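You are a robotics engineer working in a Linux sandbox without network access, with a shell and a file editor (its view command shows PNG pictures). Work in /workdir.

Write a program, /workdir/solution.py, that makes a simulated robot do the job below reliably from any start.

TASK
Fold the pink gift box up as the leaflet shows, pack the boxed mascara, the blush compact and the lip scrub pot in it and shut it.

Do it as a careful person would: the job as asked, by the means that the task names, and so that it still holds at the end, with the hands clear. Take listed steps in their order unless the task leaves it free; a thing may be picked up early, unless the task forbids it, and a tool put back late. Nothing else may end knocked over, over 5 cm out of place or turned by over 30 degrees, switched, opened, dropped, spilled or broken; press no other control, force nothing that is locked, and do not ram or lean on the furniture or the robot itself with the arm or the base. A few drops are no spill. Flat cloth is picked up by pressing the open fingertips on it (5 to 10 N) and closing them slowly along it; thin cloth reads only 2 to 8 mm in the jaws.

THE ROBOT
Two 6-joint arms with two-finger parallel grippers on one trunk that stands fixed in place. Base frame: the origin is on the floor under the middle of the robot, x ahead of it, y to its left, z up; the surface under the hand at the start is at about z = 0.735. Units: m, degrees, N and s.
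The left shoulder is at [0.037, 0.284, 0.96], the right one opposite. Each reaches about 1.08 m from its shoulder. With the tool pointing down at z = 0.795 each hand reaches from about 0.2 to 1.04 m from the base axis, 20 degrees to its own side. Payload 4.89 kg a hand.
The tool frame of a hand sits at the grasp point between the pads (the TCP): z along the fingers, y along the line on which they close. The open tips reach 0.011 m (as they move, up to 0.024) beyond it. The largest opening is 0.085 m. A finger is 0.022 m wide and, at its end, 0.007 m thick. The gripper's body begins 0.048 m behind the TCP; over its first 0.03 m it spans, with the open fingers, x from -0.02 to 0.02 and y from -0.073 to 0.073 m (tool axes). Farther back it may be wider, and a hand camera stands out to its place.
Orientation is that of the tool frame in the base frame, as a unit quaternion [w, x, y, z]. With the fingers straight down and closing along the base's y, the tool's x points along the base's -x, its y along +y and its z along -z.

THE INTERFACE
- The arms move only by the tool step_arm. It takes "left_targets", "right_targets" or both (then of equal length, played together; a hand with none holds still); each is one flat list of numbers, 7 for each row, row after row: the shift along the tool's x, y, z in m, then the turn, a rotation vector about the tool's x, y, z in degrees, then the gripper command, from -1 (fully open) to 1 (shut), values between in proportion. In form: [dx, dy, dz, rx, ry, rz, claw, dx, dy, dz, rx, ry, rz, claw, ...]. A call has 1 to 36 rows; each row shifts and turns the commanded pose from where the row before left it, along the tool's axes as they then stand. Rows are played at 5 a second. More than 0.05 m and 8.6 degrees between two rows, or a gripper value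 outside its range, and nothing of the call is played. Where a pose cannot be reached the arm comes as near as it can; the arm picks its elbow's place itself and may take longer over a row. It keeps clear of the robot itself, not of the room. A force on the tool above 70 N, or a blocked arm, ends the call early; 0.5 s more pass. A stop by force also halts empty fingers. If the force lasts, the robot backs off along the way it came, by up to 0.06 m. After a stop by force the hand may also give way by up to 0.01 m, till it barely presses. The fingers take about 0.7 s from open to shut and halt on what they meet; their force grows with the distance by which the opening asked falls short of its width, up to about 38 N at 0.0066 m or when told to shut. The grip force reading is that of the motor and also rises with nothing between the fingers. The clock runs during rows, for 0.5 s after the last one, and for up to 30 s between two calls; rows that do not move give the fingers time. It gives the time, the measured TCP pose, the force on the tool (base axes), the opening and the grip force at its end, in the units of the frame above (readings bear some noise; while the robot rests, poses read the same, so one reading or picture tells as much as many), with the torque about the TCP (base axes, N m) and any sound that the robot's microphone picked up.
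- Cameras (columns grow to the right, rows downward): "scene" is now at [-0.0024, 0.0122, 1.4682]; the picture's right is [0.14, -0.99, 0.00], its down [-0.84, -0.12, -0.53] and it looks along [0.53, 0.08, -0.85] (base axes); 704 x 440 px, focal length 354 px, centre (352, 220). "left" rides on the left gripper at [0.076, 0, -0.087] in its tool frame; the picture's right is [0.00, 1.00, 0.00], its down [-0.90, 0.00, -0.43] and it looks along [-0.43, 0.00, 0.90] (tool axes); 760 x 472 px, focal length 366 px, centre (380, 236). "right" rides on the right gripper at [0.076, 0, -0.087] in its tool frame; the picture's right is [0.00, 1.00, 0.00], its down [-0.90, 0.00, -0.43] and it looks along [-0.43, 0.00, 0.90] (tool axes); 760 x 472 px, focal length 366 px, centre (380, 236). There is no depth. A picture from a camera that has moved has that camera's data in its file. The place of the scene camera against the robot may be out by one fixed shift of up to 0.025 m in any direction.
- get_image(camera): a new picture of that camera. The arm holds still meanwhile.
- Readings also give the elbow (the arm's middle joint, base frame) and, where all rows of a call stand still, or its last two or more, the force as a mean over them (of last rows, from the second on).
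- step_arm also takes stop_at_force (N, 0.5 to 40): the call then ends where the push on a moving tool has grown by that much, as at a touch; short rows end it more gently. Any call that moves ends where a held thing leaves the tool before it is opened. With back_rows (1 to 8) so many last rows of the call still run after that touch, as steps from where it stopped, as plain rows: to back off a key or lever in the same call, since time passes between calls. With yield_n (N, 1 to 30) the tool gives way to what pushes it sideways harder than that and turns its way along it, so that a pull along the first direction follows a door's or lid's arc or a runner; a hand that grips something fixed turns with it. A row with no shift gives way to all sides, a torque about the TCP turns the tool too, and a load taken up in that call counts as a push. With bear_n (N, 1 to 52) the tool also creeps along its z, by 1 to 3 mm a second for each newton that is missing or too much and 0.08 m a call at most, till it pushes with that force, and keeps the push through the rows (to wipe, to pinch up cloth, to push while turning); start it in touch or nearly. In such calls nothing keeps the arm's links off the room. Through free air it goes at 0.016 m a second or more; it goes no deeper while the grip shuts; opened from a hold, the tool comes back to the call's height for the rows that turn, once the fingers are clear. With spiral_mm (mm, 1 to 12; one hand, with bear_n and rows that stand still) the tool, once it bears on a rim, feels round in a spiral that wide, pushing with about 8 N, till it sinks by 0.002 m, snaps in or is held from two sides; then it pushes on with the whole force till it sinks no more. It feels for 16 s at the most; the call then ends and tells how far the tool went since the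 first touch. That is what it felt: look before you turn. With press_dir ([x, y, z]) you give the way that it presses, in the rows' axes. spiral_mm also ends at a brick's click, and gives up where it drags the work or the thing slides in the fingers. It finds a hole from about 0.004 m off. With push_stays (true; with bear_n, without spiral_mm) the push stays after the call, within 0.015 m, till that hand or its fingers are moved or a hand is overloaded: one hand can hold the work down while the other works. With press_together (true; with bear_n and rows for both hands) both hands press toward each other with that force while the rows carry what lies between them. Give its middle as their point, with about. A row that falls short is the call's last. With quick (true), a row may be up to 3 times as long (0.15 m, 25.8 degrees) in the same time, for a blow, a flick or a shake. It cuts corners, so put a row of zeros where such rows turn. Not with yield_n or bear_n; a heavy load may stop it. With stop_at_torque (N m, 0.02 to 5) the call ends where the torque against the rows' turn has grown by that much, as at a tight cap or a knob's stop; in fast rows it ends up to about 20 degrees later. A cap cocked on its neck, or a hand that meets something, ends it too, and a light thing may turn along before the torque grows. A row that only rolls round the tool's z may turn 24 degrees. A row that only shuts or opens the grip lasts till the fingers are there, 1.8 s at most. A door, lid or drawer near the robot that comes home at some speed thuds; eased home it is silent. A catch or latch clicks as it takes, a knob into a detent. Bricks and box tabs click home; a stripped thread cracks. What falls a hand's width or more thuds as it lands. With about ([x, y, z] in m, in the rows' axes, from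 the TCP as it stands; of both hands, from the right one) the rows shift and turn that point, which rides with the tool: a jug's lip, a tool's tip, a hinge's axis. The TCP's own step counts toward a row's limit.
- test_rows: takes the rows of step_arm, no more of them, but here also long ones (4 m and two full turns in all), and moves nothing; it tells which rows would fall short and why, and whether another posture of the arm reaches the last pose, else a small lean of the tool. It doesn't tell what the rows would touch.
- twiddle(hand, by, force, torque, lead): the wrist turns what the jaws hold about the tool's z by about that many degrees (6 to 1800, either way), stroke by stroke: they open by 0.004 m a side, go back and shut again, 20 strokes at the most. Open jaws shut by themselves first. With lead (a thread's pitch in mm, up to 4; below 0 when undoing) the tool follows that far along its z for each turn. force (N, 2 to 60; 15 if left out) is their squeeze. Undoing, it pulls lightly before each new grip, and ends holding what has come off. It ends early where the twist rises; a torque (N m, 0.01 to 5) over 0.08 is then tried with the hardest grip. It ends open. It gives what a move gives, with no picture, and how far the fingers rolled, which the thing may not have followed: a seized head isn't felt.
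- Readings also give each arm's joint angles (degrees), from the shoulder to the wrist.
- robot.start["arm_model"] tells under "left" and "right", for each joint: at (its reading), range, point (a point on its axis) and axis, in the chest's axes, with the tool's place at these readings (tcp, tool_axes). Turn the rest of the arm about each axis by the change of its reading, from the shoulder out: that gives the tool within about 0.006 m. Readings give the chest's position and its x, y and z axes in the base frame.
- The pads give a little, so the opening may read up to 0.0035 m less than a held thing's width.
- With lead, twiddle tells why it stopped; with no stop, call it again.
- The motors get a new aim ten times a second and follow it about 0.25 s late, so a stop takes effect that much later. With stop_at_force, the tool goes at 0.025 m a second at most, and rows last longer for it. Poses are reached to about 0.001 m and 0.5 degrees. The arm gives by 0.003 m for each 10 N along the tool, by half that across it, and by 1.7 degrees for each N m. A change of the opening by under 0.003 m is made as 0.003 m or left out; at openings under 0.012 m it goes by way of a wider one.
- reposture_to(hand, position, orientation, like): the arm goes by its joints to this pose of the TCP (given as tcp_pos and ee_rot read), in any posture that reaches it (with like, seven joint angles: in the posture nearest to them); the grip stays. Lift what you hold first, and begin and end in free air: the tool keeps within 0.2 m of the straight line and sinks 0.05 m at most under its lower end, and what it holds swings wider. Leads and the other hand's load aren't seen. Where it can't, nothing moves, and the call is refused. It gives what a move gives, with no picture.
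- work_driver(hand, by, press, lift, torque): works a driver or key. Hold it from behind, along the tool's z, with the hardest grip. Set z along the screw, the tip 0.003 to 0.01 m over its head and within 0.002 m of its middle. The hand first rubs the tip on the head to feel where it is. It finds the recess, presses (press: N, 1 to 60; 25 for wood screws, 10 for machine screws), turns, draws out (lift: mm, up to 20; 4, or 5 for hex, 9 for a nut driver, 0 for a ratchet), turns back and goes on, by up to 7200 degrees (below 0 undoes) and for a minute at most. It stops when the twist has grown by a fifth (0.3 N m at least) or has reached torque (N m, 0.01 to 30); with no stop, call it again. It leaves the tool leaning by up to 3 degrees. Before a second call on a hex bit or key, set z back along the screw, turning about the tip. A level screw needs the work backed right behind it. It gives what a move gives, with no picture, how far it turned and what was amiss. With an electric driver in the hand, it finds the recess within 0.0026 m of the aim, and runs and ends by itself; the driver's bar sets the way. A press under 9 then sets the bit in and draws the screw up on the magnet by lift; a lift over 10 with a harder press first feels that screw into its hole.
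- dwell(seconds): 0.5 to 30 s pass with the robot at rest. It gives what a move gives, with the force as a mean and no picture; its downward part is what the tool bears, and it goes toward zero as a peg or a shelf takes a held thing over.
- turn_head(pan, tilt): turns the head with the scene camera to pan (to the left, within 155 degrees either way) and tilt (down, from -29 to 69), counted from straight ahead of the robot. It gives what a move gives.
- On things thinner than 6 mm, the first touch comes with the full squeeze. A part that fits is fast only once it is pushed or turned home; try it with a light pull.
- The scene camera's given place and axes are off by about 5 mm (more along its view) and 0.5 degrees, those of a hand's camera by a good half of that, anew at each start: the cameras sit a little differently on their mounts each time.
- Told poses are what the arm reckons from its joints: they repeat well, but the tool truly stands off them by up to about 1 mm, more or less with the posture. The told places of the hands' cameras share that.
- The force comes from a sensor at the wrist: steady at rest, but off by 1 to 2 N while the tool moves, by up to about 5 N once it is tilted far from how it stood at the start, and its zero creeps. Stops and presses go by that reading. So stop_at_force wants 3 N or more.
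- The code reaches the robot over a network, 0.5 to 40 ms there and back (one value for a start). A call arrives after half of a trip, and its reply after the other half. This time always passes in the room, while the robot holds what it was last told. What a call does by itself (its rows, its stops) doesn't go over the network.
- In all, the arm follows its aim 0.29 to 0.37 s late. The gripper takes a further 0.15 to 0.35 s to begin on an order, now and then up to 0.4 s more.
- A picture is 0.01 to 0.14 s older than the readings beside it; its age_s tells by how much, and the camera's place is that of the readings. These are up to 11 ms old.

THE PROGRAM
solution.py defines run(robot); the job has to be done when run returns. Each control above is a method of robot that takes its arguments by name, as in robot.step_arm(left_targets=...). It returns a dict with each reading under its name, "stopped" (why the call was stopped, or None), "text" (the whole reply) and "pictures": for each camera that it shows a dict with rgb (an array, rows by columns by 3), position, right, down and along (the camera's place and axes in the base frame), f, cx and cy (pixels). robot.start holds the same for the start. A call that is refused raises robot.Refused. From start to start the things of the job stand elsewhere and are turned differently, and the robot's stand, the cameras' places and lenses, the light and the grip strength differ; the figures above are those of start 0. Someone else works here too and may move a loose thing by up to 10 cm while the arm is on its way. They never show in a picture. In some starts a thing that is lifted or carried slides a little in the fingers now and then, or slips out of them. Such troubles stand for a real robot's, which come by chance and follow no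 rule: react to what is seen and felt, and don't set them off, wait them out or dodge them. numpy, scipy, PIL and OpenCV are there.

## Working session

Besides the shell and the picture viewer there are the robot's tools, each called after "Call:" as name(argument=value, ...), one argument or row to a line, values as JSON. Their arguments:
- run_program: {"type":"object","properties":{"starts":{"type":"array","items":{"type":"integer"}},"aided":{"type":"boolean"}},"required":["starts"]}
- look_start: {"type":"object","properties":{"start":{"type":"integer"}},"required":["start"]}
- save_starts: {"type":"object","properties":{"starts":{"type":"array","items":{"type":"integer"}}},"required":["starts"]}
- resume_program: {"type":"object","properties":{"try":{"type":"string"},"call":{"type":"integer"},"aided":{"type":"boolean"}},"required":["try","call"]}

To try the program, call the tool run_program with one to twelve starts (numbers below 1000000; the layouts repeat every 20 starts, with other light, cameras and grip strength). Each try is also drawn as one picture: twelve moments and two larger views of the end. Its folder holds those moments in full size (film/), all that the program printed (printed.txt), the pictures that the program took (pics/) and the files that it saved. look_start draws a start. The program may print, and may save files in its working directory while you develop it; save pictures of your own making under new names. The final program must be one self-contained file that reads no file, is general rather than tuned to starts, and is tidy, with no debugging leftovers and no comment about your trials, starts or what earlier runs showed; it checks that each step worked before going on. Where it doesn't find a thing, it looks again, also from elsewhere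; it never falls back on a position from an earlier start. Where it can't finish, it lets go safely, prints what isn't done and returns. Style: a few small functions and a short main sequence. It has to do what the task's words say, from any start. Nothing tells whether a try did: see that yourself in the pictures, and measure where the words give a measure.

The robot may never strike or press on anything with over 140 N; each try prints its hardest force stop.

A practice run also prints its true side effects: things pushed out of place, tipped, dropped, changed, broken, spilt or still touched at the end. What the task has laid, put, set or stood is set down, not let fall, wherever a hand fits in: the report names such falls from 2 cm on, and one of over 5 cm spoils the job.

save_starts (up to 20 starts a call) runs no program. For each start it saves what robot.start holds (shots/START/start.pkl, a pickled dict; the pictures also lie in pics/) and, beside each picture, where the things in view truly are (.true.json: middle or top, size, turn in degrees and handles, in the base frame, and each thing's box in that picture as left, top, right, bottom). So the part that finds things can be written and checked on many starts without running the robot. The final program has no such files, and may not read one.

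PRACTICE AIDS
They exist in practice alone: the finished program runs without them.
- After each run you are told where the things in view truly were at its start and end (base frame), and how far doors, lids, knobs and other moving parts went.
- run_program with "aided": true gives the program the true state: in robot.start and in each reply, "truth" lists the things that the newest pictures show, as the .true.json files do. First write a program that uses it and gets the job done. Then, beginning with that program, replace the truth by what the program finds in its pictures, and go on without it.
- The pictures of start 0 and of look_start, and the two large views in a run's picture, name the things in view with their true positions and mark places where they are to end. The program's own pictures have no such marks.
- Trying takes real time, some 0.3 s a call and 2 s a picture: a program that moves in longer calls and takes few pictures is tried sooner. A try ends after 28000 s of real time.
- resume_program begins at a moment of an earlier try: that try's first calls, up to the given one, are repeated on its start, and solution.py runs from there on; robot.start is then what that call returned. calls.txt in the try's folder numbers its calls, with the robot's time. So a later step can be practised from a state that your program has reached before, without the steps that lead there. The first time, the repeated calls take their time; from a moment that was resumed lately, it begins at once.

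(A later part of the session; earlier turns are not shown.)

View /workdir/v/scenes0.png

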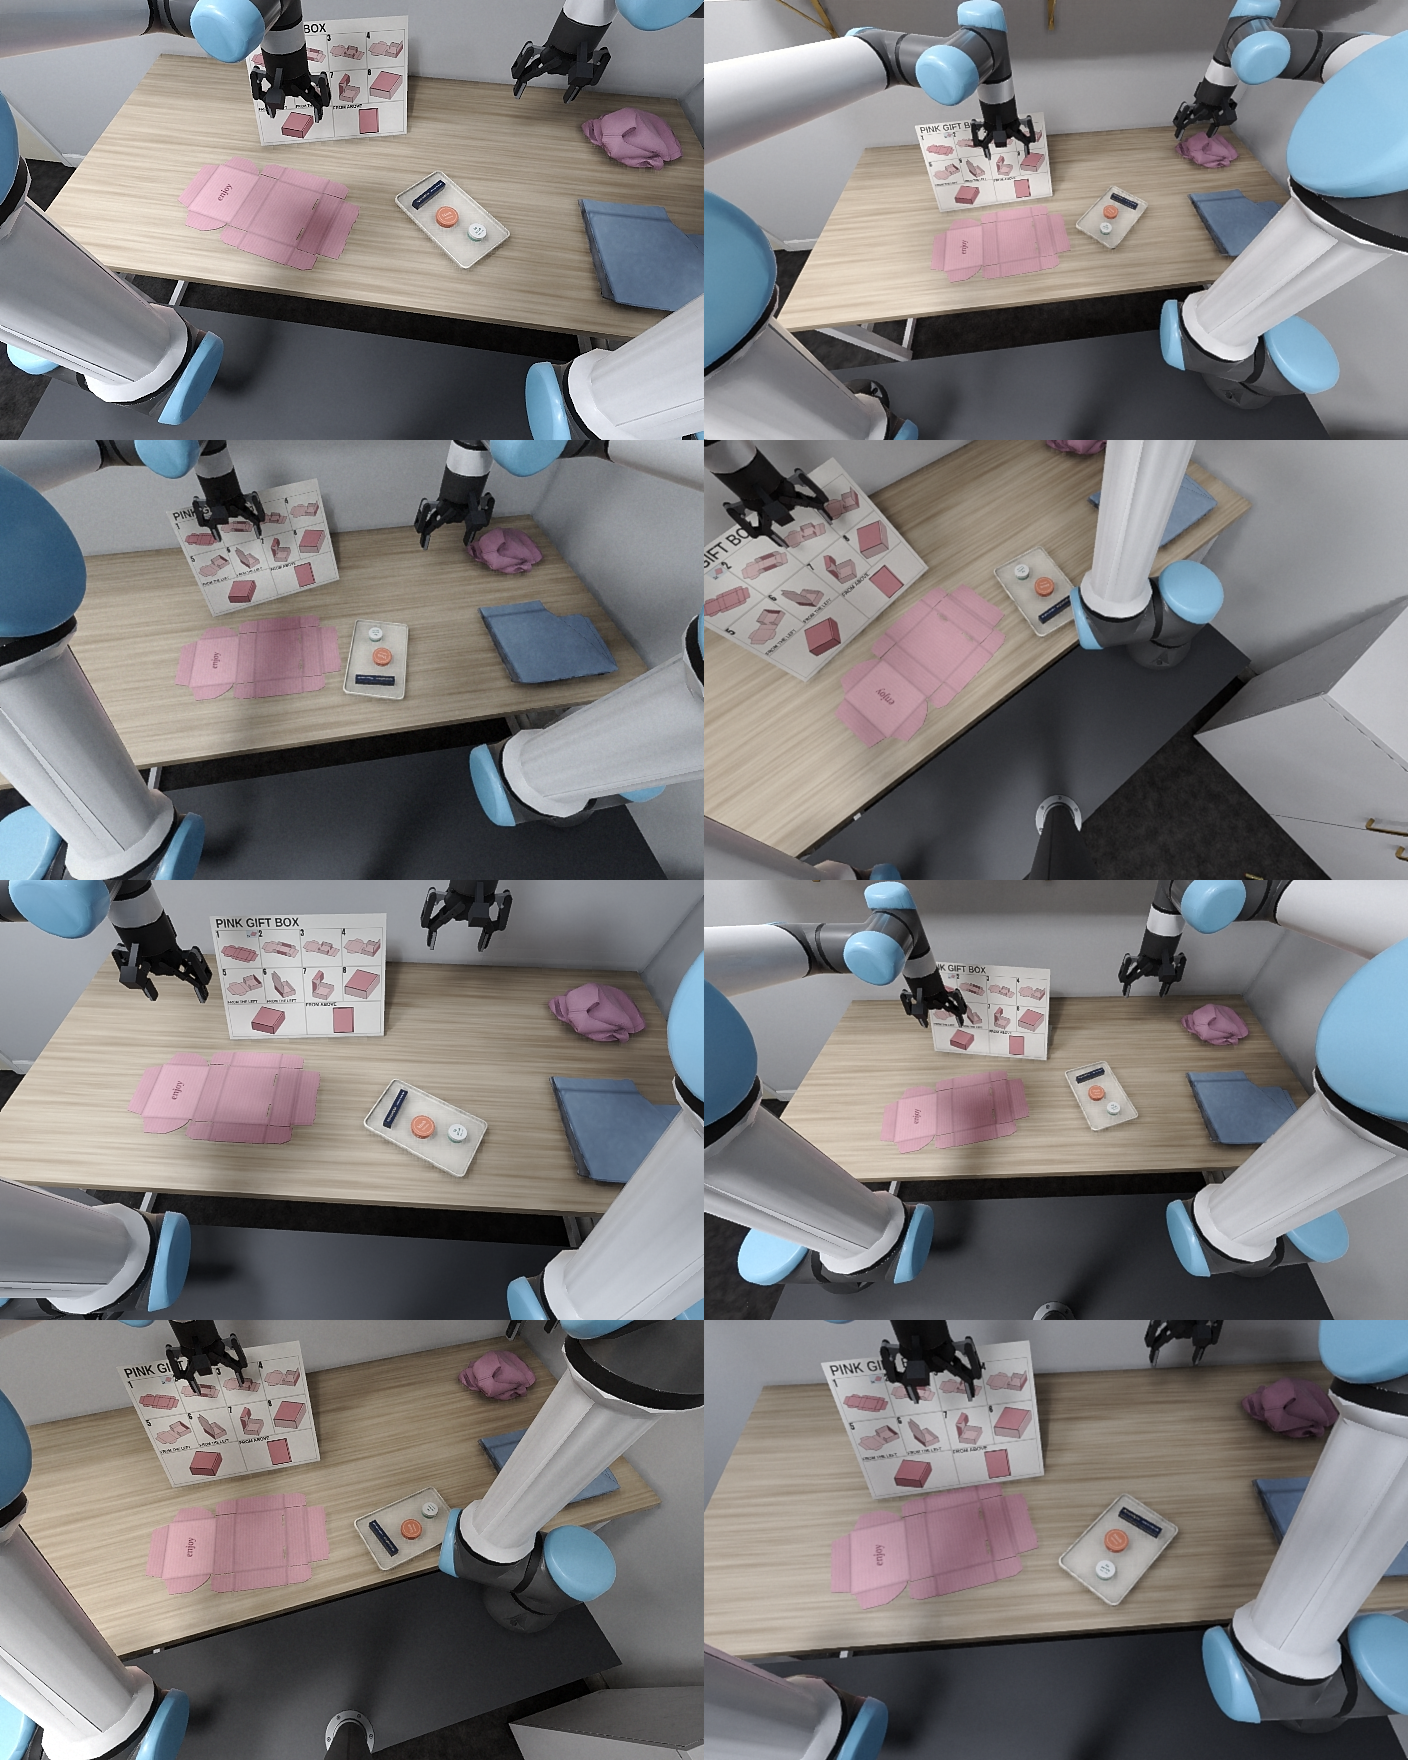

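View /workdir/v/scenes1.png

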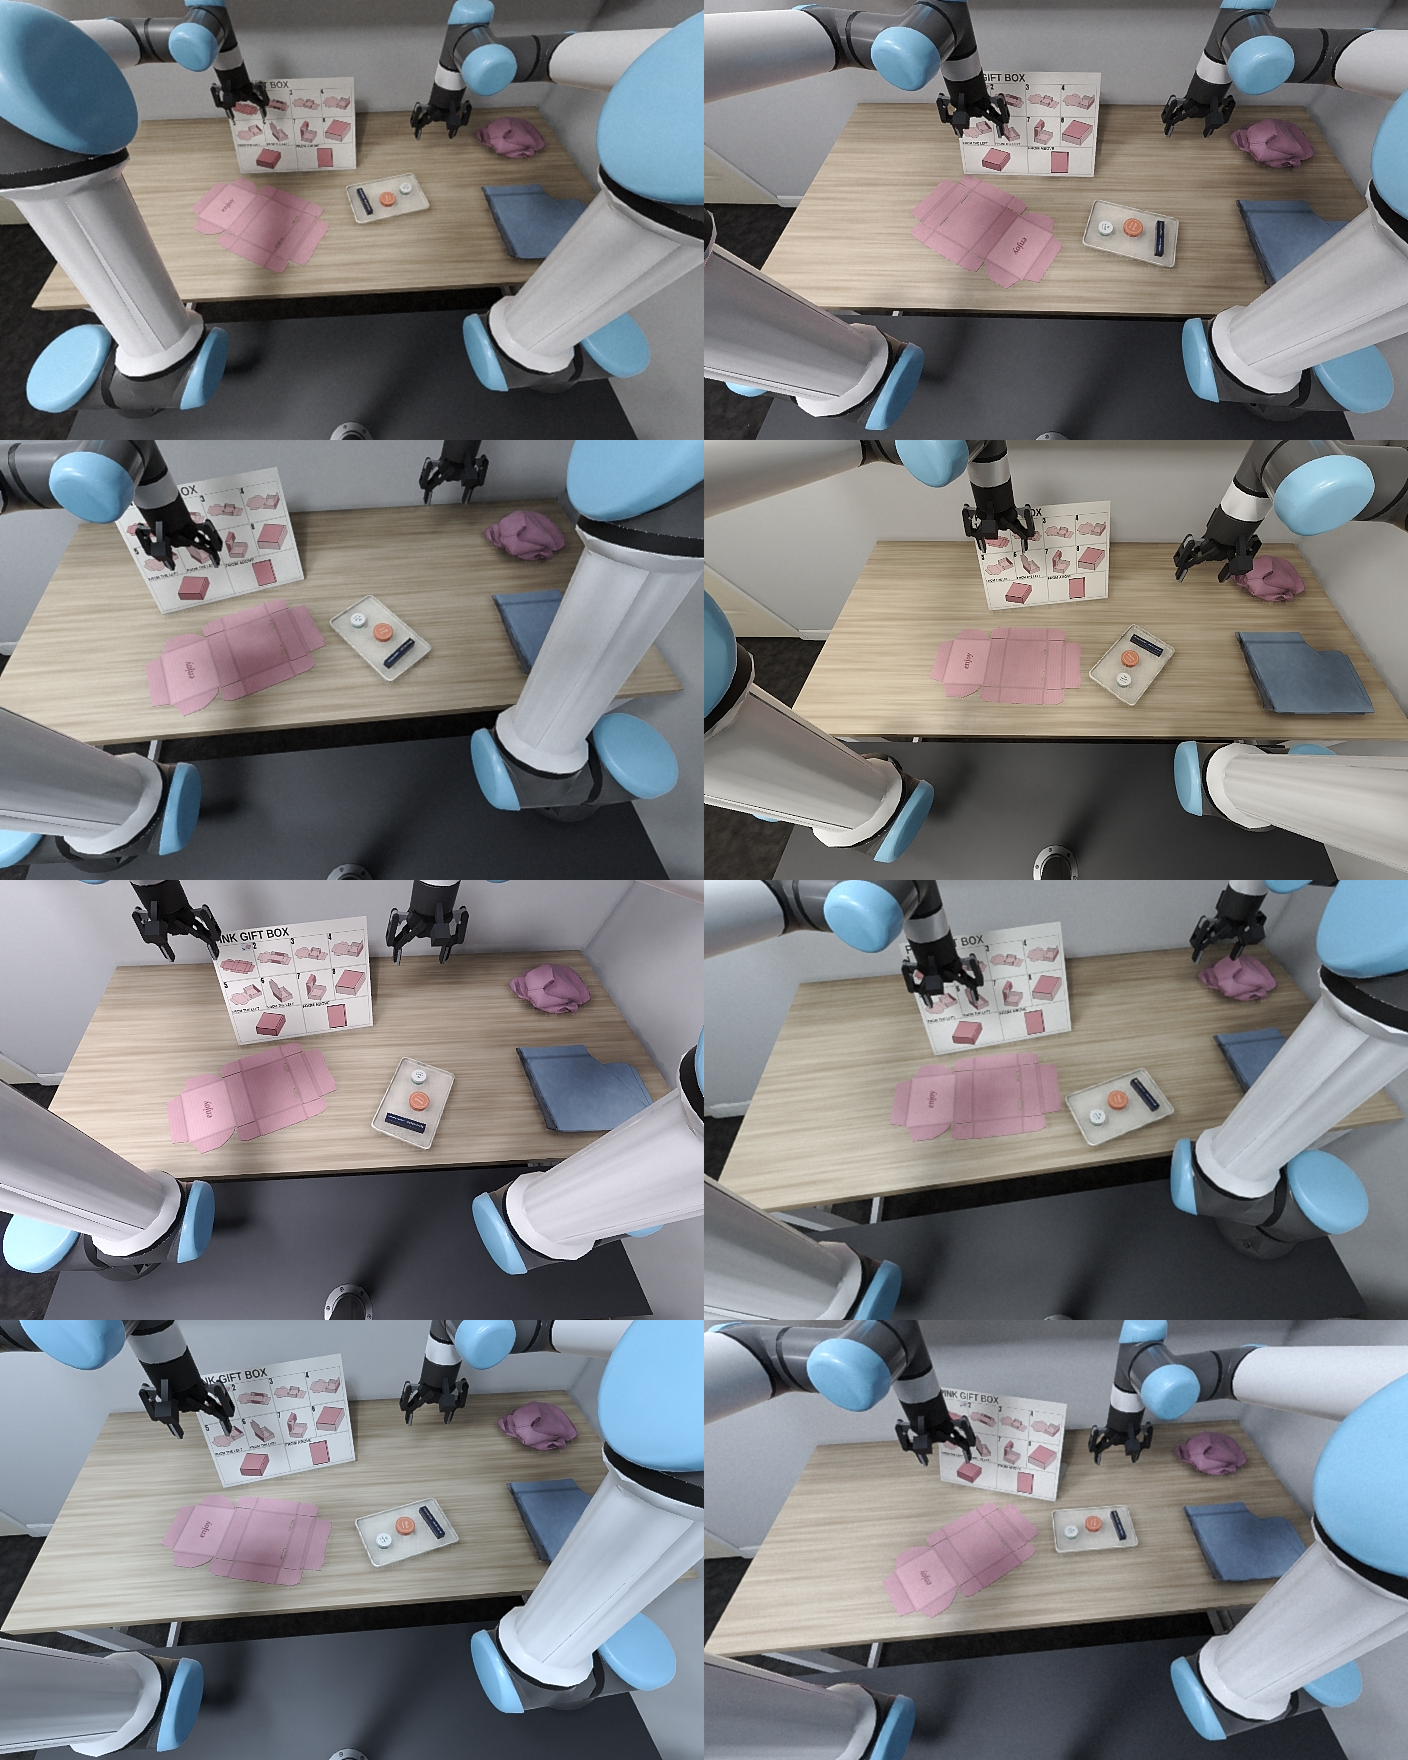

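View /workdir/v/scenes2.png

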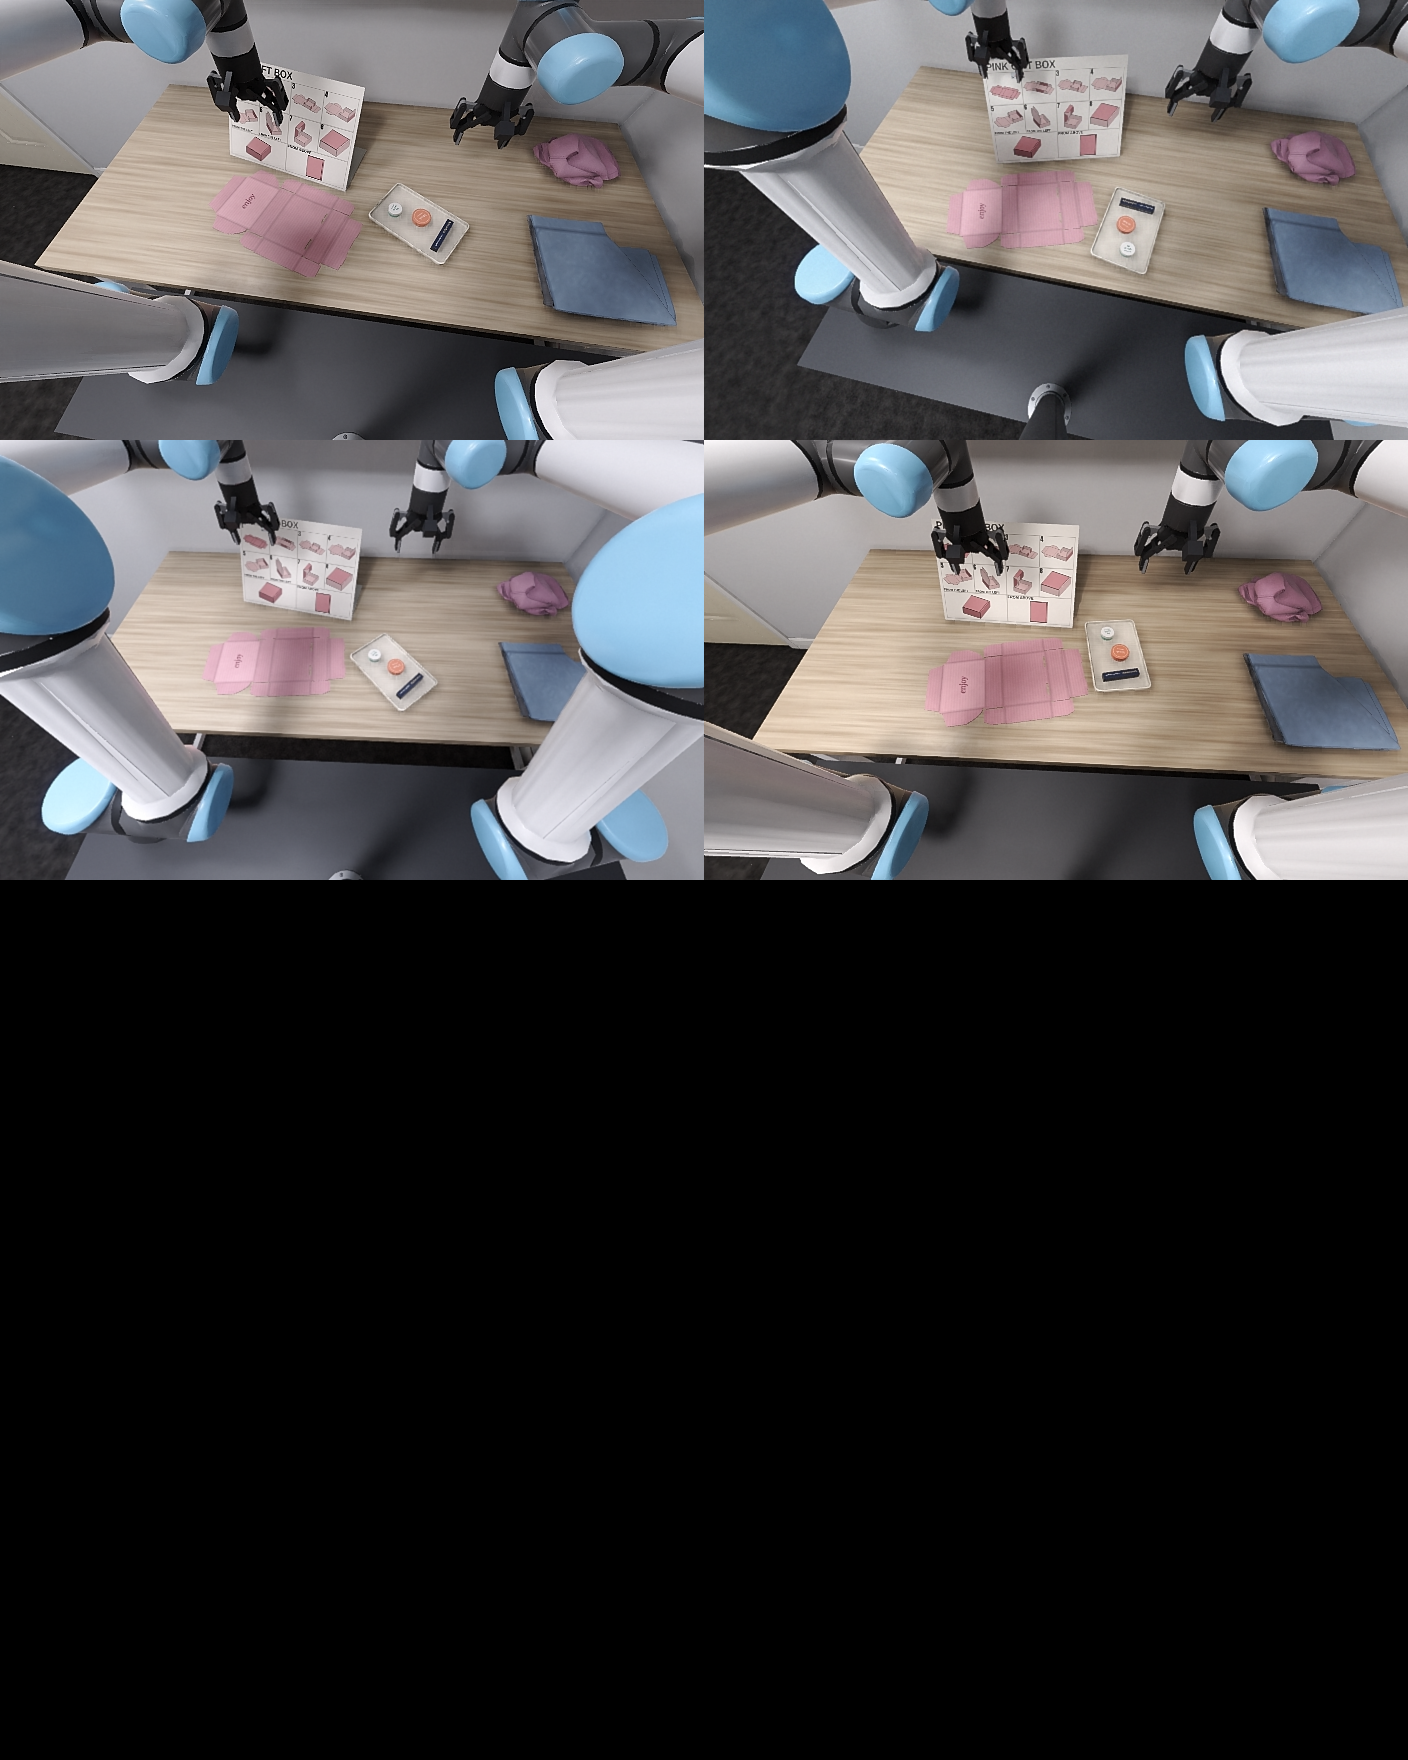

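```bash
cd /workdir; python3 -c "
import json,pickle
for s in range(20):
    T={}
    for c in ['scene','left','right']:
        for t in json.load(open(f'shots/{s}/pics/000_{c}.true.json'))['things']: T[t['name']]=t
    d=pickle.load(open(f'shots/{s}/start.pkl','rb'))
    print(s,d['left_tcp_pos'],d['right_tcp_pos'],d['head pan, tilt'],d['chest position'])
    for n,t in T.items():
        if 'moves' not in t and 'inside' not in n: print('   ',n,t.get('centre',t.get('top')),t['size'],t['yaw'])
"; python3 -c "import scipy,cv2,numpy;print(scipy.__version__,cv2.__version__,numpy.__version__)"; python3 -c "import mujoco"; python3 -c "import matplotlib"; which gcc g++ cc
```

```text
0 [0.5216, 0.2054, 0.9929] [0.5946, -0.2697, 1.0354] [8.2, 57.7] [-0.0001, -0.0002, 0.96]
    pink gift box [0.449, 0.247, 0.736] [0.168, 0.133, 0.003] -12.0
    boxed mascara [0.544, -0.105, 0.749] [0.104, 0.02, 0.02] -40.0
    blush compact [0.482, -0.15, 0.748] [0.054, 0.054, 0.019] -57.0
    lip scrub pot [0.447, -0.221, 0.749] [0.041, 0.041, 0.021] -36.0
    gift box leaflet [0.804, 0.191, 0.868] [0.42, 0.193, 0.265] -75.0
1 [0.5579, 0.0532, 1.064] [0.5997, -0.4628, 1.0487] [-6.8, 53.1] [-0.0003, 0.0, 0.9602]
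    pink gift box [0.518, 0.07, 0.736] [0.168, 0.133, 0.003] 4.0
    boxed mascara [0.63, -0.332, 0.749] [0.104, 0.02, 0.02] -130.0
    blush compact [0.585, -0.27, 0.748] [0.054, 0.054, 0.019] -147.0
    lip scrub pot [0.514, -0.235, 0.749] [0.041, 0.041, 0.021] -126.0
    gift box leaflet [0.777, 0.146, 0.868] [0.42, 0.193, 0.265] -86.0
    spares tray [0.575, -0.277, 0.743] [0.16, 0.25, 0.016] -135.0
2 [0.6793, 0.1711, 1.012] [0.5224, -0.2832, 1.0569] [-8.4, 57.0] [0.0, -0.0001, 0.96]
    pink gift box [0.513, 0.132, 0.736] [0.168, 0.133, 0.003] -1.0
    boxed mascara [0.381, -0.121, 0.749] [0.104, 0.02, 0.02] 78.0
    blush compact [0.451, -0.155, 0.748] [0.054, 0.054, 0.019] 61.0
    lip scrub pot [0.529, -0.151, 0.749] [0.041, 0.041, 0.021] 82.0
    gift box leaflet [0.825, 0.151, 0.868] [0.42, 0.193, 0.265] -75.0
    spares tray [0.456, -0.144, 0.743] [0.16, 0.25, 0.016] 73.0
3 [0.6457, 0.0478, 0.9868] [0.5724, -0.5609, 1.0026] [-39.4, 68.7] [-0.0, -0.0, 0.9601]
    pink gift box [0.416, -0.017, 0.736] [0.168, 0.133, 0.003] 12.0
    boxed mascara [0.295, -0.309, 0.749] [0.104, 0.02, 0.02] 89.0
    blush compact [0.37, -0.329, 0.748] [0.054, 0.054, 0.019] 72.0
    lip scrub pot [0.446, -0.312, 0.749] [0.041, 0.041, 0.021] 93.0
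    gift box leaflet [0.676, 0.106, 0.868] [0.42, 0.193, 0.265] -76.0
    folded shorts [0.387, -0.798, 0.743] [0.317, 0.278, 0.016] -91.0
4 [0.5118, 0.3355, 1.0287] [0.6336, -0.1734, 1.0738] [3.5, 56.3] [-0.0001, 0.0002, 0.9601]
    pink gift box [0.496, 0.27, 0.736] [0.168, 0.133, 0.003] 0.0
    boxed mascara [0.467, -0.092, 0.749] [0.104, 0.02, 0.02] -24.0
    blush compact [0.42, -0.153, 0.748] [0.054, 0.054, 0.019] -41.0
    lip scrub pot [0.407, -0.231, 0.749] [0.041, 0.041, 0.021] -20.0
5 [0.5714, 0.2754, 0.9984] [0.5913, -0.25, 1.0666] [-2.1, 56.1] [-0.0001, 0.0, 0.96]
    pink gift box [0.477, 0.245, 0.736] [0.168, 0.133, 0.003] 11.0
    boxed mascara [0.583, -0.146, 0.749] [0.104, 0.02, 0.02] -67.0
    blush compact [0.507, -0.158, 0.748] [0.054, 0.054, 0.019] -84.0
    lip scrub pot [0.444, -0.205, 0.749] [0.041, 0.041, 0.021] -63.0
    gift box leaflet [0.791, 0.2, 0.868] [0.42, 0.193, 0.265] -98.0
6 [0.6516, 0.0868, 0.9962] [0.54, -0.5836, 1.0664] [-15.8, 63.6] [-0.0, 0.0001, 0.96]
    pink gift box [0.394, 0.101, 0.736] [0.168, 0.133, 0.003] -9.0
    boxed mascara [0.302, -0.2, 0.749] [0.104, 0.02, 0.02] 16.0
    blush compact [0.305, -0.277, 0.748] [0.054, 0.054, 0.019] -1.0
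    lip scrub pot [0.345, -0.345, 0.749] [0.041, 0.041, 0.021] 20.0
    gift box leaflet [0.706, 0.096, 0.868] [0.42, 0.193, 0.265] -93.0
    folded shorts [0.387, -0.748, 0.743] [0.317, 0.278, 0.016] -91.0
7 [0.5388, 0.1547, 1.0401] [0.7061, -0.3106, 0.9709] [-3.8, 60.8] [0.0001, -0.0, 0.96]
    pink gift box [0.433, 0.191, 0.736] [0.168, 0.133, 0.003] 12.0
    boxed mascara [0.433, -0.228, 0.749] [0.104, 0.02, 0.02] -130.0
    blush compact [0.388, -0.166, 0.748] [0.054, 0.054, 0.019] -147.0
    lip scrub pot [0.318, -0.131, 0.749] [0.041, 0.041, 0.021] -126.0
    gift box leaflet [0.668, 0.203, 0.868] [0.42, 0.193, 0.265] -84.0
8 [0.7076, 0.2655, 0.9771] [0.5887, -0.264, 0.9788] [-2.8, 56.7] [0.0, 0.0, 0.96]
    pink gift box [0.478, 0.229, 0.736] [0.168, 0.133, 0.003] -29.0
    boxed mascara [0.546, -0.075, 0.749] [0.104, 0.02, 0.02] 17.0
    blush compact [0.549, -0.152, 0.748] [0.054, 0.054, 0.019] 0.0
    lip scrub pot [0.59, -0.219, 0.749] [0.041, 0.041, 0.021] 21.0
    gift box leaflet [0.8, 0.155, 0.868] [0.42, 0.193, 0.265] -90.0
    spares tray [0.561, -0.151, 0.743] [0.16, 0.25, 0.016] 12.0
9 [0.5302, 0.1812, 1.0063] [0.572, -0.3133, 0.9764] [1.8, 58.1] [-0.0001, -0.0, 0.96]
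    pink gift box [0.463, 0.259, 0.736] [0.168, 0.133, 0.003] 151.0
    boxed mascara [0.401, -0.282, 0.749] [0.104, 0.02, 0.02] 169.0
    blush compact [0.433, -0.212, 0.748] [0.054, 0.054, 0.019] 152.0
    lip scrub pot [0.428, -0.134, 0.749] [0.041, 0.041, 0.021] 173.0
    gift box leaflet [0.726, 0.099, 0.868] [0.42, 0.193, 0.265] -91.0
    spares tray [0.422, -0.207, 0.743] [0.16, 0.25, 0.016] 164.0
10 [0.5298, 0.2765, 0.9847] [0.686, -0.3053, 0.9959] [-5.1, 59.3] [0.0002, 0.0002, 0.96]
    pink gift box [0.476, 0.203, 0.736] [0.168, 0.133, 0.003] 20.0
    boxed mascara [0.41, -0.176, 0.749] [0.104, 0.02, 0.02] 130.0
    blush compact [0.479, -0.142, 0.748] [0.054, 0.054, 0.019] 113.0
    lip scrub pot [0.525, -0.078, 0.749] [0.041, 0.041, 0.021] 134.0
    gift box leaflet [0.75, 0.297, 0.868] [0.42, 0.193, 0.265] -76.0
11 [0.5463, 0.1247, 1.0582] [0.4652, -0.3123, 1.0507] [0.1, 60.2] [-0.0001, 0.0, 0.96]
    pink gift box [0.42, 0.099, 0.736] [0.168, 0.133, 0.003] -2.0
    boxed mascara [0.48, -0.282, 0.749] [0.104, 0.02, 0.02] -125.0
    blush compact [0.43, -0.224, 0.748] [0.054, 0.054, 0.019] -142.0
    lip scrub pot [0.357, -0.196, 0.749] [0.041, 0.041, 0.021] -121.0
    gift box leaflet [0.751, 0.042, 0.868] [0.42, 0.193, 0.265] -81.0
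    spares tray [0.421, -0.232, 0.743] [0.16, 0.25, 0.016] -130.0
12 [0.5836, 0.2971, 1.0589] [0.5309, -0.1788, 1.0695] [-3.1, 60.7] [0.0001, 0.0001, 0.9601]
    pink gift box [0.443, 0.194, 0.736] [0.168, 0.133, 0.003] 20.0
    boxed mascara [0.308, -0.165, 0.749] [0.104, 0.02, 0.02] 67.0
    blush compact [0.369, -0.211, 0.748] [0.054, 0.054, 0.019] 50.0
    lip scrub pot [0.447, -0.223, 0.749] [0.041, 0.041, 0.021] 71.0
    gift box leaflet [0.722, 0.109, 0.868] [0.42, 0.193, 0.265] -82.0
    spares tray [0.377, -0.202, 0.743] [0.16, 0.25, 0.016] 62.0
13 [0.5449, 0.132, 1.0142] [0.5972, -0.4731, 1.0191] [-8.3, 58.3] [0.0001, 0.0001, 0.9599]
    pink gift box [0.483, 0.084, 0.736] [0.168, 0.133, 0.003] -1.0
    boxed mascara [0.41, -0.311, 0.749] [0.104, 0.02, 0.02] -160.0
    blush compact [0.402, -0.235, 0.748] [0.054, 0.054, 0.019] -177.0
    lip scrub pot [0.358, -0.17, 0.749] [0.041, 0.041, 0.021] -156.0
    gift box leaflet [0.754, 0.061, 0.868] [0.42, 0.193, 0.265] -85.0
14 [0.5065, 0.2391, 1.0603] [0.6107, -0.246, 0.9769] [-5.0, 58.7] [0.0, -0.0001, 0.96]
    pink gift box [0.458, 0.189, 0.736] [0.168, 0.133, 0.003] -13.0
    boxed mascara [0.463, -0.273, 0.749] [0.104, 0.02, 0.02] -160.0
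    blush compact [0.455, -0.196, 0.748] [0.054, 0.054, 0.019] -177.0
    lip scrub pot [0.411, -0.131, 0.749] [0.041, 0.041, 0.021] -156.0
    spares tray [0.443, -0.197, 0.743] [0.16, 0.25, 0.016] -165.0
15 [0.5296, 0.1831, 1.0538] [0.5673, -0.2145, 0.9879] [-5.0, 56.0] [-0.0, 0.0001, 0.96]
    pink gift box [0.507, 0.179, 0.736] [0.168, 0.133, 0.003] 33.0
    boxed mascara [0.532, -0.254, 0.749] [0.104, 0.02, 0.02] -175.0
    blush compact [0.543, -0.178, 0.748] [0.054, 0.054, 0.019] 168.0
    lip scrub pot [0.517, -0.104, 0.749] [0.041, 0.041, 0.021] -171.0
    spares tray [0.531, -0.176, 0.743] [0.16, 0.25, 0.016] -180.0
16 [0.4873, 0.277, 1.0539] [0.5231, -0.1997, 1.0173] [8.2, 58.3] [0.0001, -0.0, 0.9599]
    pink gift box [0.422, 0.222, 0.736] [0.168, 0.133, 0.003] -18.0
    boxed mascara [0.433, -0.187, 0.749] [0.104, 0.02, 0.02] 154.0
    blush compact [0.482, -0.128, 0.748] [0.054, 0.054, 0.019] 137.0
    lip scrub pot [0.498, -0.051, 0.749] [0.041, 0.041, 0.021] 158.0
    spares tray [0.473, -0.12, 0.743] [0.16, 0.25, 0.016] 149.0
    gift box leaflet [0.695, 0.286, 0.868] [0.42, 0.193, 0.265] -104.0
17 [0.6108, 0.2712, 1.0211] [0.5259, -0.1937, 1.0542] [11.3, 62.0] [0.0, 0.0001, 0.9599]
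    pink gift box [0.41, 0.139, 0.736] [0.168, 0.133, 0.003] 17.0
    boxed mascara [0.464, -0.153, 0.749] [0.104, 0.02, 0.02] -97.0
    blush compact [0.392, -0.126, 0.748] [0.054, 0.054, 0.019] -114.0
    lip scrub pot [0.314, -0.136, 0.749] [0.041, 0.041, 0.021] -93.0
    gift box leaflet [0.693, 0.144, 0.868] [0.42, 0.193, 0.265] -74.0
    spares tray [0.387, -0.137, 0.743] [0.16, 0.25, 0.016] -102.0
18 [0.6573, 0.2751, 1.0567] [0.6386, -0.1471, 1.0598] [2.1, 57.0] [0.0002, 0.0001, 0.9601]
    pink gift box [0.496, 0.207, 0.736] [0.168, 0.133, 0.003] 5.0
    boxed mascara [0.405, -0.169, 0.749] [0.104, 0.02, 0.02] 135.0
    blush compact [0.471, -0.129, 0.748] [0.054, 0.054, 0.019] 118.0
    lip scrub pot [0.511, -0.061, 0.749] [0.041, 0.041, 0.021] 139.0
    gift box leaflet [0.803, 0.21, 0.868] [0.42, 0.193, 0.265] -101.0
    spares tray [0.465, -0.118, 0.743] [0.16, 0.25, 0.016] 130.0
19 [0.525, 0.1975, 1.0471] [0.5225, -0.2033, 1.0672] [2.3, 57.2] [0.0001, 0.0, 0.96]
    pink gift box [0.432, 0.113, 0.736] [0.168, 0.133, 0.003] 10.0
    boxed mascara [0.445, -0.16, 0.749] [0.104, 0.02, 0.02] 102.0
    blush compact [0.522, -0.163, 0.748] [0.054, 0.054, 0.019] 85.0
    lip scrub pot [0.593, -0.129, 0.749] [0.041, 0.041, 0.021] 106.0
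    gift box leaflet [0.724, 0.186, 0.868] [0.42, 0.193, 0.265] -92.0
    spares tray [0.523, -0.151, 0.743] [0.16, 0.25, 0.016] 97.0
1.16.1 4.12.0 2.3.5Traceback (most recent call last):
  File "<string>", line 1, in <module>
    import matplotlib
ModuleNotFoundError: No module named 'matplotlib'
which: no gcc in (/usr/local/sbin:/usr/local/bin:/usr/sbin:/usr/bin:/sbin:/bin)
which: no g++ in (/usr/local/sbin:/usr/local/bin:/usr/sbin:/usr/bin:/sbin:/bin)
which: no cc in (/usr/local/sbin:/usr/local/bin:/usr/sbin:/usr/bin:/sbin:/bin)
```

```bash
cd /workdir; cat > lib.py <<'E'
import numpy as np, json, pickle
from scipy.spatial.transform import Rotation as Rot
from PIL import Image
np.set_printoptions(precision=4,suppress=True,linewidth=200)
def quat2R(q): return Rot.from_quat([q[1],q[2],q[3],q[0]]).as_matrix()
def R2quat(R):
    q=Rot.from_matrix(R).as_quat(); return [q[3],q[0],q[1],q[2]]
def rot(axis,deg):
    a=np.array({'x':[1,0,0],'y':[0,1,0],'z':[0,0,1]}[axis] if isinstance(axis,str) else axis,float)
    return Rot.from_rotvec(a/np.linalg.norm(a)*np.radians(deg)).as_matrix()
DOWN=np.diag([-1.,1,-1])
def claw(w): return float(np.clip(1-2*w/0.085,-1,1))
class Bot:
    def __init__(s,robot):
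        s.r=robot; s.last=robot.start
        s.p={h:np.array(s.last[h+'_tcp_pos']) for h in('left','right')}
        s.R={h:quat2R(s.last[h+'_ee_rot']) for h in('left','right')}
        s.g={h:claw(s.last[h+'_gripper_width']) for h in('left','right')}
    def go(s,h,p=None,R=None,g=None,v=0.04,w=7,n=1,**kw):
        p0,R0=s.p[h],s.R[h]
        p=p0 if p is None else np.array(p,float); R=R0 if R is None else R; g=s.g[h] if g is None else g
        rv=Rot.from_matrix(R0.T@R).as_rotvec()
        N=max(n,int(np.ceil(np.linalg.norm(p-p0)/v)),int(np.ceil(np.degrees(np.linalg.norm(rv))/w)))
        rows=[];Rc=R0
        for i in range(N):
            rows.append(list(Rc.T@(p-p0)/N)+list(np.degrees(rv/N))+[g]); Rc=Rc@Rot.from_rotvec(rv/N).as_matrix()
        for i in range(0,N,36):
            s.last=s.r.step_arm(**{h+'_targets':[float(x) for r in rows[i:i+36] for x in r]},**kw)
            if s.last['stopped']: print('stopped',s.last['stopped']); break
        s.g[h]=g
        if s.last['stopped']:
            s.p[h]=np.array(s.last[h+'_tcp_pos']); s.R[h]=quat2R(s.last[h+'_ee_rot'])
        else: s.p[h],s.R[h]=p,R
        return s.last
E
cat > solution.py <<'E'
import sys; sys.path.insert(0,'/workdir')
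from lib import *
def run(robot):
    b=Bot(robot)
    T={t['name']:t for t in robot.start['truth']}
    print(robot.start.keys(), T.keys())
    L=T['gift box leaflet']; c=np.array(L['centre']); Rz=rot('z',L['yaw']+90)
    b.go('left',[0.45,0.2,1.05],g=-1)
    R=Rz@rot('y',-35)@DOWN
    for dy,dz,dist in [(0,0.03,0.34),(-0.1,0.06,0.22),(0.1,0.06,0.22),(0.1,-0.03,0.22),(-0.1,-0.03,0.22)]:
        along=R@np.array([-0.43,0,0.9])
        cam=c+Rz@np.array([0,dy,dz])-along*dist+R@np.array([-0.9,0,-0.43])*0.045
        r=b.go('left',cam-R@np.array([0.076,0,-0.087]),R)
        print(r['text'], r['pictures'].keys())
        r=robot.get_image(camera='left')
    B=T['pink gift box']; c=np.array(B['centre']); Rz=rot('z',B['yaw'])
    R=Rz@rot('y',25.5)@DOWN
    b.go('left',[0.45,0.2,1.05])
    for dy,h in [(0.05,0.42),(-0.09,0.22),(0.05,0.22),(0.2,0.22)]:
        cam=c+Rz@np.array([0.04*h/0.22,dy,h])
        r=b.go('left',cam-R@np.array([0.076,0,-0.087]),R)
        r=robot.get_image(camera='left')
        print(r['text'],r.keys())
    print(r['truth'])
E
```

```text
(no output)
```

Call:
run_program(
  starts=[0],
  aided=true,
)

```text
start 0: the program ran to its end; ended at 20 s after 20 calls; force stops 0; side effects: none; picture: runs/002_start0/film.png
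truly, at the start (base frame, m): pink gift box middle [0.449, 0.247, 0.736], turned -12.0 degrees; boxed mascara middle [0.544, -0.105, 0.749], turned -40.0 degrees; pink gift box inside top [0.449, 0.248, 0.738], turned -12.0 degrees; blush compact middle [0.482, -0.15, 0.748], turned -57.0 degrees; lip scrub pot middle [0.447, -0.221, 0.749], turned -36.0 degrees; pink gift box right side middle [0.555, 0.224, 0.736], turned to -0.0 degrees (shut 90.0, open 0.0); pink gift box right front ear middle [0.535, 0.133, 0.736], turned to -0.0 degrees (shut 90.0, open 0.0); pink gift box front wall middle [0.429, 0.157, 0.736], turned to -0.0 degrees (shut 90.0, open 0.0); pink gift box right back ear middle [0.574, 0.312, 0.736], turned to 0.0 degrees (shut 90.0, open 0.0); pink gift box wall top middle [0.423, 0.13, 0.736], turned to -0.0 degrees (shut 90.0, open 0.0); pink gift box back wall middle [0.468, 0.336, 0.736], turned to -0.0 degrees (shut 90.0, open 0.0); pink gift box inner wall middle [0.418, 0.103, 0.736], turned to 0.0 degrees (shut 90.0, open 0.0); pink gift box left side middle [0.342, 0.27, 0.736], turned to -0.0 degrees (shut 90.0, open 0.0); pink gift box left front ear middle [0.323, 0.179, 0.736], turned to -0.0 degrees (shut 90.0, open 0.0); gift box leaflet middle [0.804, 0.191, 0.868], turned -75.0 degrees; pink gift box right lid wing middle [0.582, 0.402, 0.736], turned to 0.0 degrees (shut 90.0, open 0.0)
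truly, at the end (base frame, m): pink gift box middle [0.449, 0.247, 0.736], turned -12.0 degrees; boxed mascara middle [0.544, -0.105, 0.749], turned -40.0 degrees; pink gift box inside top [0.449, 0.248, 0.738], turned -12.0 degrees; blush compact middle [0.482, -0.15, 0.748], turned -57.0 degrees; lip scrub pot middle [0.447, -0.221, 0.749], turned -36.0 degrees; pink gift box right lid wing middle [0.582, 0.402, 0.736], turned to 0.0 degrees (shut 90.0, open 0.0); pink gift box lid middle [0.486, 0.42, 0.736], turned to -0.0 degrees (shut 90.0, open 0.0); pink gift box lid flap middle [0.503, 0.5, 0.736], turned to 0.0 degrees (shut 90.0, open 0.0); pink gift box right back ear middle [0.574, 0.312, 0.736], turned to 0.0 degrees (shut 90.0, open 0.0); pink gift box back wall middle [0.468, 0.336, 0.736], turned to -0.0 degrees (shut 90.0, open 0.0); pink gift box left lid wing middle [0.391, 0.443, 0.736], turned to 0.0 degrees (shut 90.0, open 0.0); pink gift box right side middle [0.555, 0.224, 0.736], turned to -0.0 degrees (shut 90.0, open 0.0); pink gift box left back ear middle [0.362, 0.358, 0.736], turned to 0.0 degrees (shut 90.0, open 0.0); pink gift box left side middle [0.342, 0.27, 0.736], turned to -0.0 degrees (shut 90.0, open 0.0); pink gift box right front ear middle [0.535, 0.133, 0.736], turned to -0.0 degrees (shut 90.0, open 0.0); pink gift box front wall middle [0.429, 0.157, 0.736], turned to -0.0 degrees (shut 90.0, open 0.0)
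truly, parts that move: pink gift box right side turns from 90 (shut) to 0 (open) degrees: -0 at the start, -0 to -0 on the way, -0 at the end; pink gift box right front ear turns from 90 (shut) to 0 (open) degrees: -0 at the start, -0 to -0 on the way, -0 at the end; pink gift box front wall turns from 90 (shut) to 0 (open) degrees: -0 at the start, -0 to -0 on the way, -0 at the end; pink gift box right back ear turns from 90 (shut) to 0 (open) degrees: 0 at the start, 0 to 0 on the way, 0 at the end; pink gift box wall top turns from 90 (shut) to 0 (open) degrees: -0 at the start, -0 to -0 on the way, -0 at the end; pink gift box back wall turns from 90 (shut) to 0 (open) degrees: -0 at the start, -0 to -0 on the way, -0 at the end; pink gift box inner wall turns from 90 (shut) to 0 (open) degrees: 0 at the start, 0 to 0 on the way, 0 at the end; pink gift box left side turns from 90 (shut) to 0 (open) degrees: -0 at the start, -0 to -0 on the way, -0 at the end
4, 0.054, 0.019], 'yaw': -57.0, 'tilt': 0, 'foot_top_z': [0.739, 0.758]}, {'name': 'lip scrub pot', 'centre': [0.447, -0.221, 0.749], 'size': [0.041, 0.041, 0.021], 'yaw': -36.0, 'tilt': 0, 'foot_top_z': [0.739, 0.76]}, {'name': 'pink gift box right lid wing', 'centre': [0.582, 0.402, 0.736], 'handles': [[0.599, 0.41, 0.736]], 'moves': 'turns', 'axis': [-0.21, -0.98, 0.0], 'pivot': [0.564, 0.403, 0.736], 'now': 0.0, 'shut_open': [90.0, 0.0]}, {'name': 'pink gift box lid', 'centre': [0.486, 0.42, 0.736], 'moves': 'turns', 'axis': [0.98, -0.21, 0.0], 'pivot': [0.473, 0.36, 0.736], 'now': -0.0, 'shut_open': [90.0, 0.0]}, {'name': 'pink gift box lid flap', 'centre': [0.503, 0.5, 0.736], 'handles': [[0.506, 0.512, 0.736]], 'moves': 'turns', 'axis': [0.98, -0.21, 0.0], 'pivot': [0.499, 0.48, 0.736], 'now': 0.0, 'shut_open':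 [90.0, 0.0]}, {'name': 'pink gift box right back ear', 'centre': [0.574, 0.312, 0.736], 'handles': [[0.574, 0.334, 0.736]], 'moves': 'turns', 'axis': [0.98, -0.21, 0.0], 'pivot': [0.569, 0.285, 0.736], 'now': 0.0, 'shut_open': [90.0, 0.0]}, {'name': 'pink gift box back wall', 'centre': [0.468, 0.336, 0.736], 'moves': 'turns', 'axis': [0.98, -0.21, 0.0], 'pivot': [0.463, 0.312, 0.736], 'now': -0.0, 'shut_open': [90.0, 0.0]}, {'name': 'pink gift box left lid wing', 'centre': [0.391, 0.443, 0.736], 'handles': [[0.379, 0.458, 0.736]], 'moves': 'turns', 'axis': [0.21, 0.98, 0.0], 'pivot': [0.408, 0.437, 0.736], 'now': 0.0, 'shut_open': [90.0, 0.0]}, {'name': 'pink gift box right side', 'centre': [0.555, 0.224, 0.736], 'moves': 'turns', 'axis': [-0.21, -0.98, 0.0], 'pivot': [0.531, 0.229, 0.736], 'now': -0.0, 'shut_open': [90.0, 0.0]}, {'name': 'pink gift box left back ear', 'centre': [0.362, 0.358, 0.736], 'handles': [[0.376, 0.377, 0.736]], 'moves': 'turns', 'axis': [0.98, -0.21, 0.0], 'pivot': [0.355, 0.332, 0.736], 'now': 0.0, 'shut_open': [90.0, 0.0]}, {'name': 'pink gift box left side', 'centre': [0.342, 0.27, 0.736], 'moves': 'turns', 'axis': [0.21, 0.98, 0.0], 'pivot': [0.367, 0.264, 0.736], 'now': -0.0, 'shut_open': [90.0, 0.0]}, {'name': 'pink gift box right front ear', 'centre': [0.535, 0.133, 0.736], 'handles': [[0.526, 0.112, 0.736]], 'moves': 'turns', 'axis': [-0.98, 0.21, 0.0], 'pivot': [0.542, 0.162, 0.736], 'now': -0.0, 'shut_open': [90.0, 0.0]}, {'name': 'pink gift box front wall', 'centre': [0.429, 0.157, 0.736], 'moves': 'turns', 'axis': [-0.98, 0.21, 0.0], 'pivot': [0.435, 0.182, 0.736], 'now': -0.0, 'shut_open': [90.0, 0.0]}]
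```

```bash
cd /workdir; ls runs/002_start0 runs/002_start0/*/; cat runs/002_start0/calls.txt | cut -c1-150; head -c 2500 runs/002_start0/printed.txt
```

```text
runs/002_start0:
calls.txt
film
film.png
pics
printed.txt
solution.py

runs/002_start0/film/:
00_0s.png
01_0s.png
02_7s.png
03_7s.png
04_7s.png
05_12s.png
06_12s.png
07_19s.png
08_19s.png
09_19s.png
10_20s.png
11_20s.png

runs/002_start0/pics/:
000_left.json
000_left.png
000_right.json
000_right.png
000_scene.json
000_scene.png
003_left.json
003_left.png
005_left.json
005_left.png
008_left.json
008_left.png
010_left.json
010_left.png
012_left.json
012_left.png
016_left.json
016_left.png
018_left.json
018_left.png
021_left.json
021_left.png
023_left.json
023_left.png
1 1.4 s step_arm
2 3.2 s step_arm
3 3.2 s get_image
4 4.7 s step_arm
5 4.7 s get_image
6 6.6 s step_arm
7 6.7 s get_image
8 7.9 s step_arm
9 8.0 s get_image
10 9.8 s step_arm
11 9.8 s get_image
12 12.4 s step_arm
13 15.0 s step_arm
14 15.1 s get_image
15 17.1 s step_arm
16 17.1 s get_image
17 18.6 s step_arm
18 18.7 s get_image
19 20.1 s step_arm
20 20.2 s get_image
dict_keys(['stopped', 'text', 'clock', 'left_tcp_pos', 'left_ee_rot', 'left_contact_force', 'left_moment', 'left_gripper_width', 'left_grasp_force', 'left_joint angles', 'left_elbow', 'right_tcp_pos', 'right_ee_rot', 'right_contact_force', 'right_moment', 'right_gripper_width', 'right_grasp_force', 'right_joint angles', 'right_elbow', 'chest position', 'chest axes', 'head pan, tilt', 'truth', 'pictures', 'arm_model']) dict_keys(['pink gift box', 'boxed mascara', 'pink gift box inside', 'blush compact', 'lip scrub pot', 'pink gift box right side', 'pink gift box right front ear', 'pink gift box front wall', 'pink gift box right back ear', 'pink gift box wall top', 'pink gift box back wall',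 'pink gift box inner wall', 'pink gift box left side', 'pink gift box left front ear', 'gift box leaflet', 'pink gift box right lid wing'])
clock: 3.2
left_tcp_pos: [0.6477, 0.1491, 1.0767]
left_ee_rot: [0.297, -0.124, 0.946, 0.037]
left_contact_force: [-0.9, 1.3, 0.1]
left_moment: [-0.29, -0.1, -0.06]
left_gripper_width: 0.0851
left_grasp_force: 0.1
left_joint angles: [19.8, 11.1, 0.0, 101.6, 142.5, 108.8, 29.6]
left_elbow: [0.135, 0.3861, 1.377]
right_tcp_pos: [0.5946, -0.2698, 1.0353]
right_ee_rot: [0.0, 0.001, 1.0, 0.0]
right_contact_force: [0.2, 0.7, -0.5]
right_moment: [-0.11, 0.04, 0.02]
right_gripper_width: 0.0851
right_grasp_force: 0.1
right_joint angles: [1.7, 8.2, 0.0, 97.0, 105.2, 90.0, 1.8]
right_elbow: [0.1211, -0.4109, 1.381]
left joints allow a turn about the tool's z of: [200.0, -140.0]
chest position: [0.0, -0.0002, 0.96]
chest axes: [[1.0, -0.0001, -0.0001], [0.0001, 1.0, 0.0], [0.0001, 0.0, 1.0]]
head pan, tilt: [8.2, 57.7] dict_keys([])
clock: 4.7
left_tcp_pos: [0.7746, 0.0791, 1.0477]
left_ee_rot: [0.298, -0.125, 0.946, 0.04]
left_contact_force: [-0.7, 1.3, 0.5]
left_moment: [-0.28, -0.03, -0.06]
left_gripper_width: 0.0851
left_grasp_force: 0.1
left_joint angles: [21.8, 31.3, 0.0, 77.5, 138.0, 110.1, 31.5]
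left_elbow: [0.2618, 0.332, 1.323]
right_tcp_pos: [0.5946, -0.2701, 1.0353]
right_ee_rot: [0.0, 0.001, 1.0, 0.0]
right_contact_force: [-0.1, 1.2, -0.5]
right_moment: [-0.17, -0.01, 0.01]
right_gripper_width: 0.0851
right_grasp_force: 0.1
right_joint angles: [1.7, 8.2, 0.0, 97.0, 105.2, 90.0, 1.8]
right_elbow: [0.1211, -0.4109, 1.381]
left joints allow a turn about the tool's z of: [200.0, -140.0]
chest position: [0.0, -0.0003, 0.96]
chest axes: [[1.0, -0.0001, 0.0], [0.0001, 1.0, 0.0001], [0.0, -0.0001, 1.0]]
head pan, tilt: [8.2, 57.7] dict_keys(
```

```bash
cd /workdir; python3 -c "
from PIL import Image
W=Image.new('RGB',(760*2,472*2))
for i,n in enumerate(['008','005','010','012']):
    W.paste(Image.open(f'runs/002_start0/pics/{n}_left.png').rotate(180),((i%2)*760,(i//2)*472))
W.save('v/a.png')
Image.open(f'runs/002_start0/pics/003_left.png').rotate(180).resize((1520,944),Image.LANCZOS).save('v/b.png')
"
```

```text
(no output)
```

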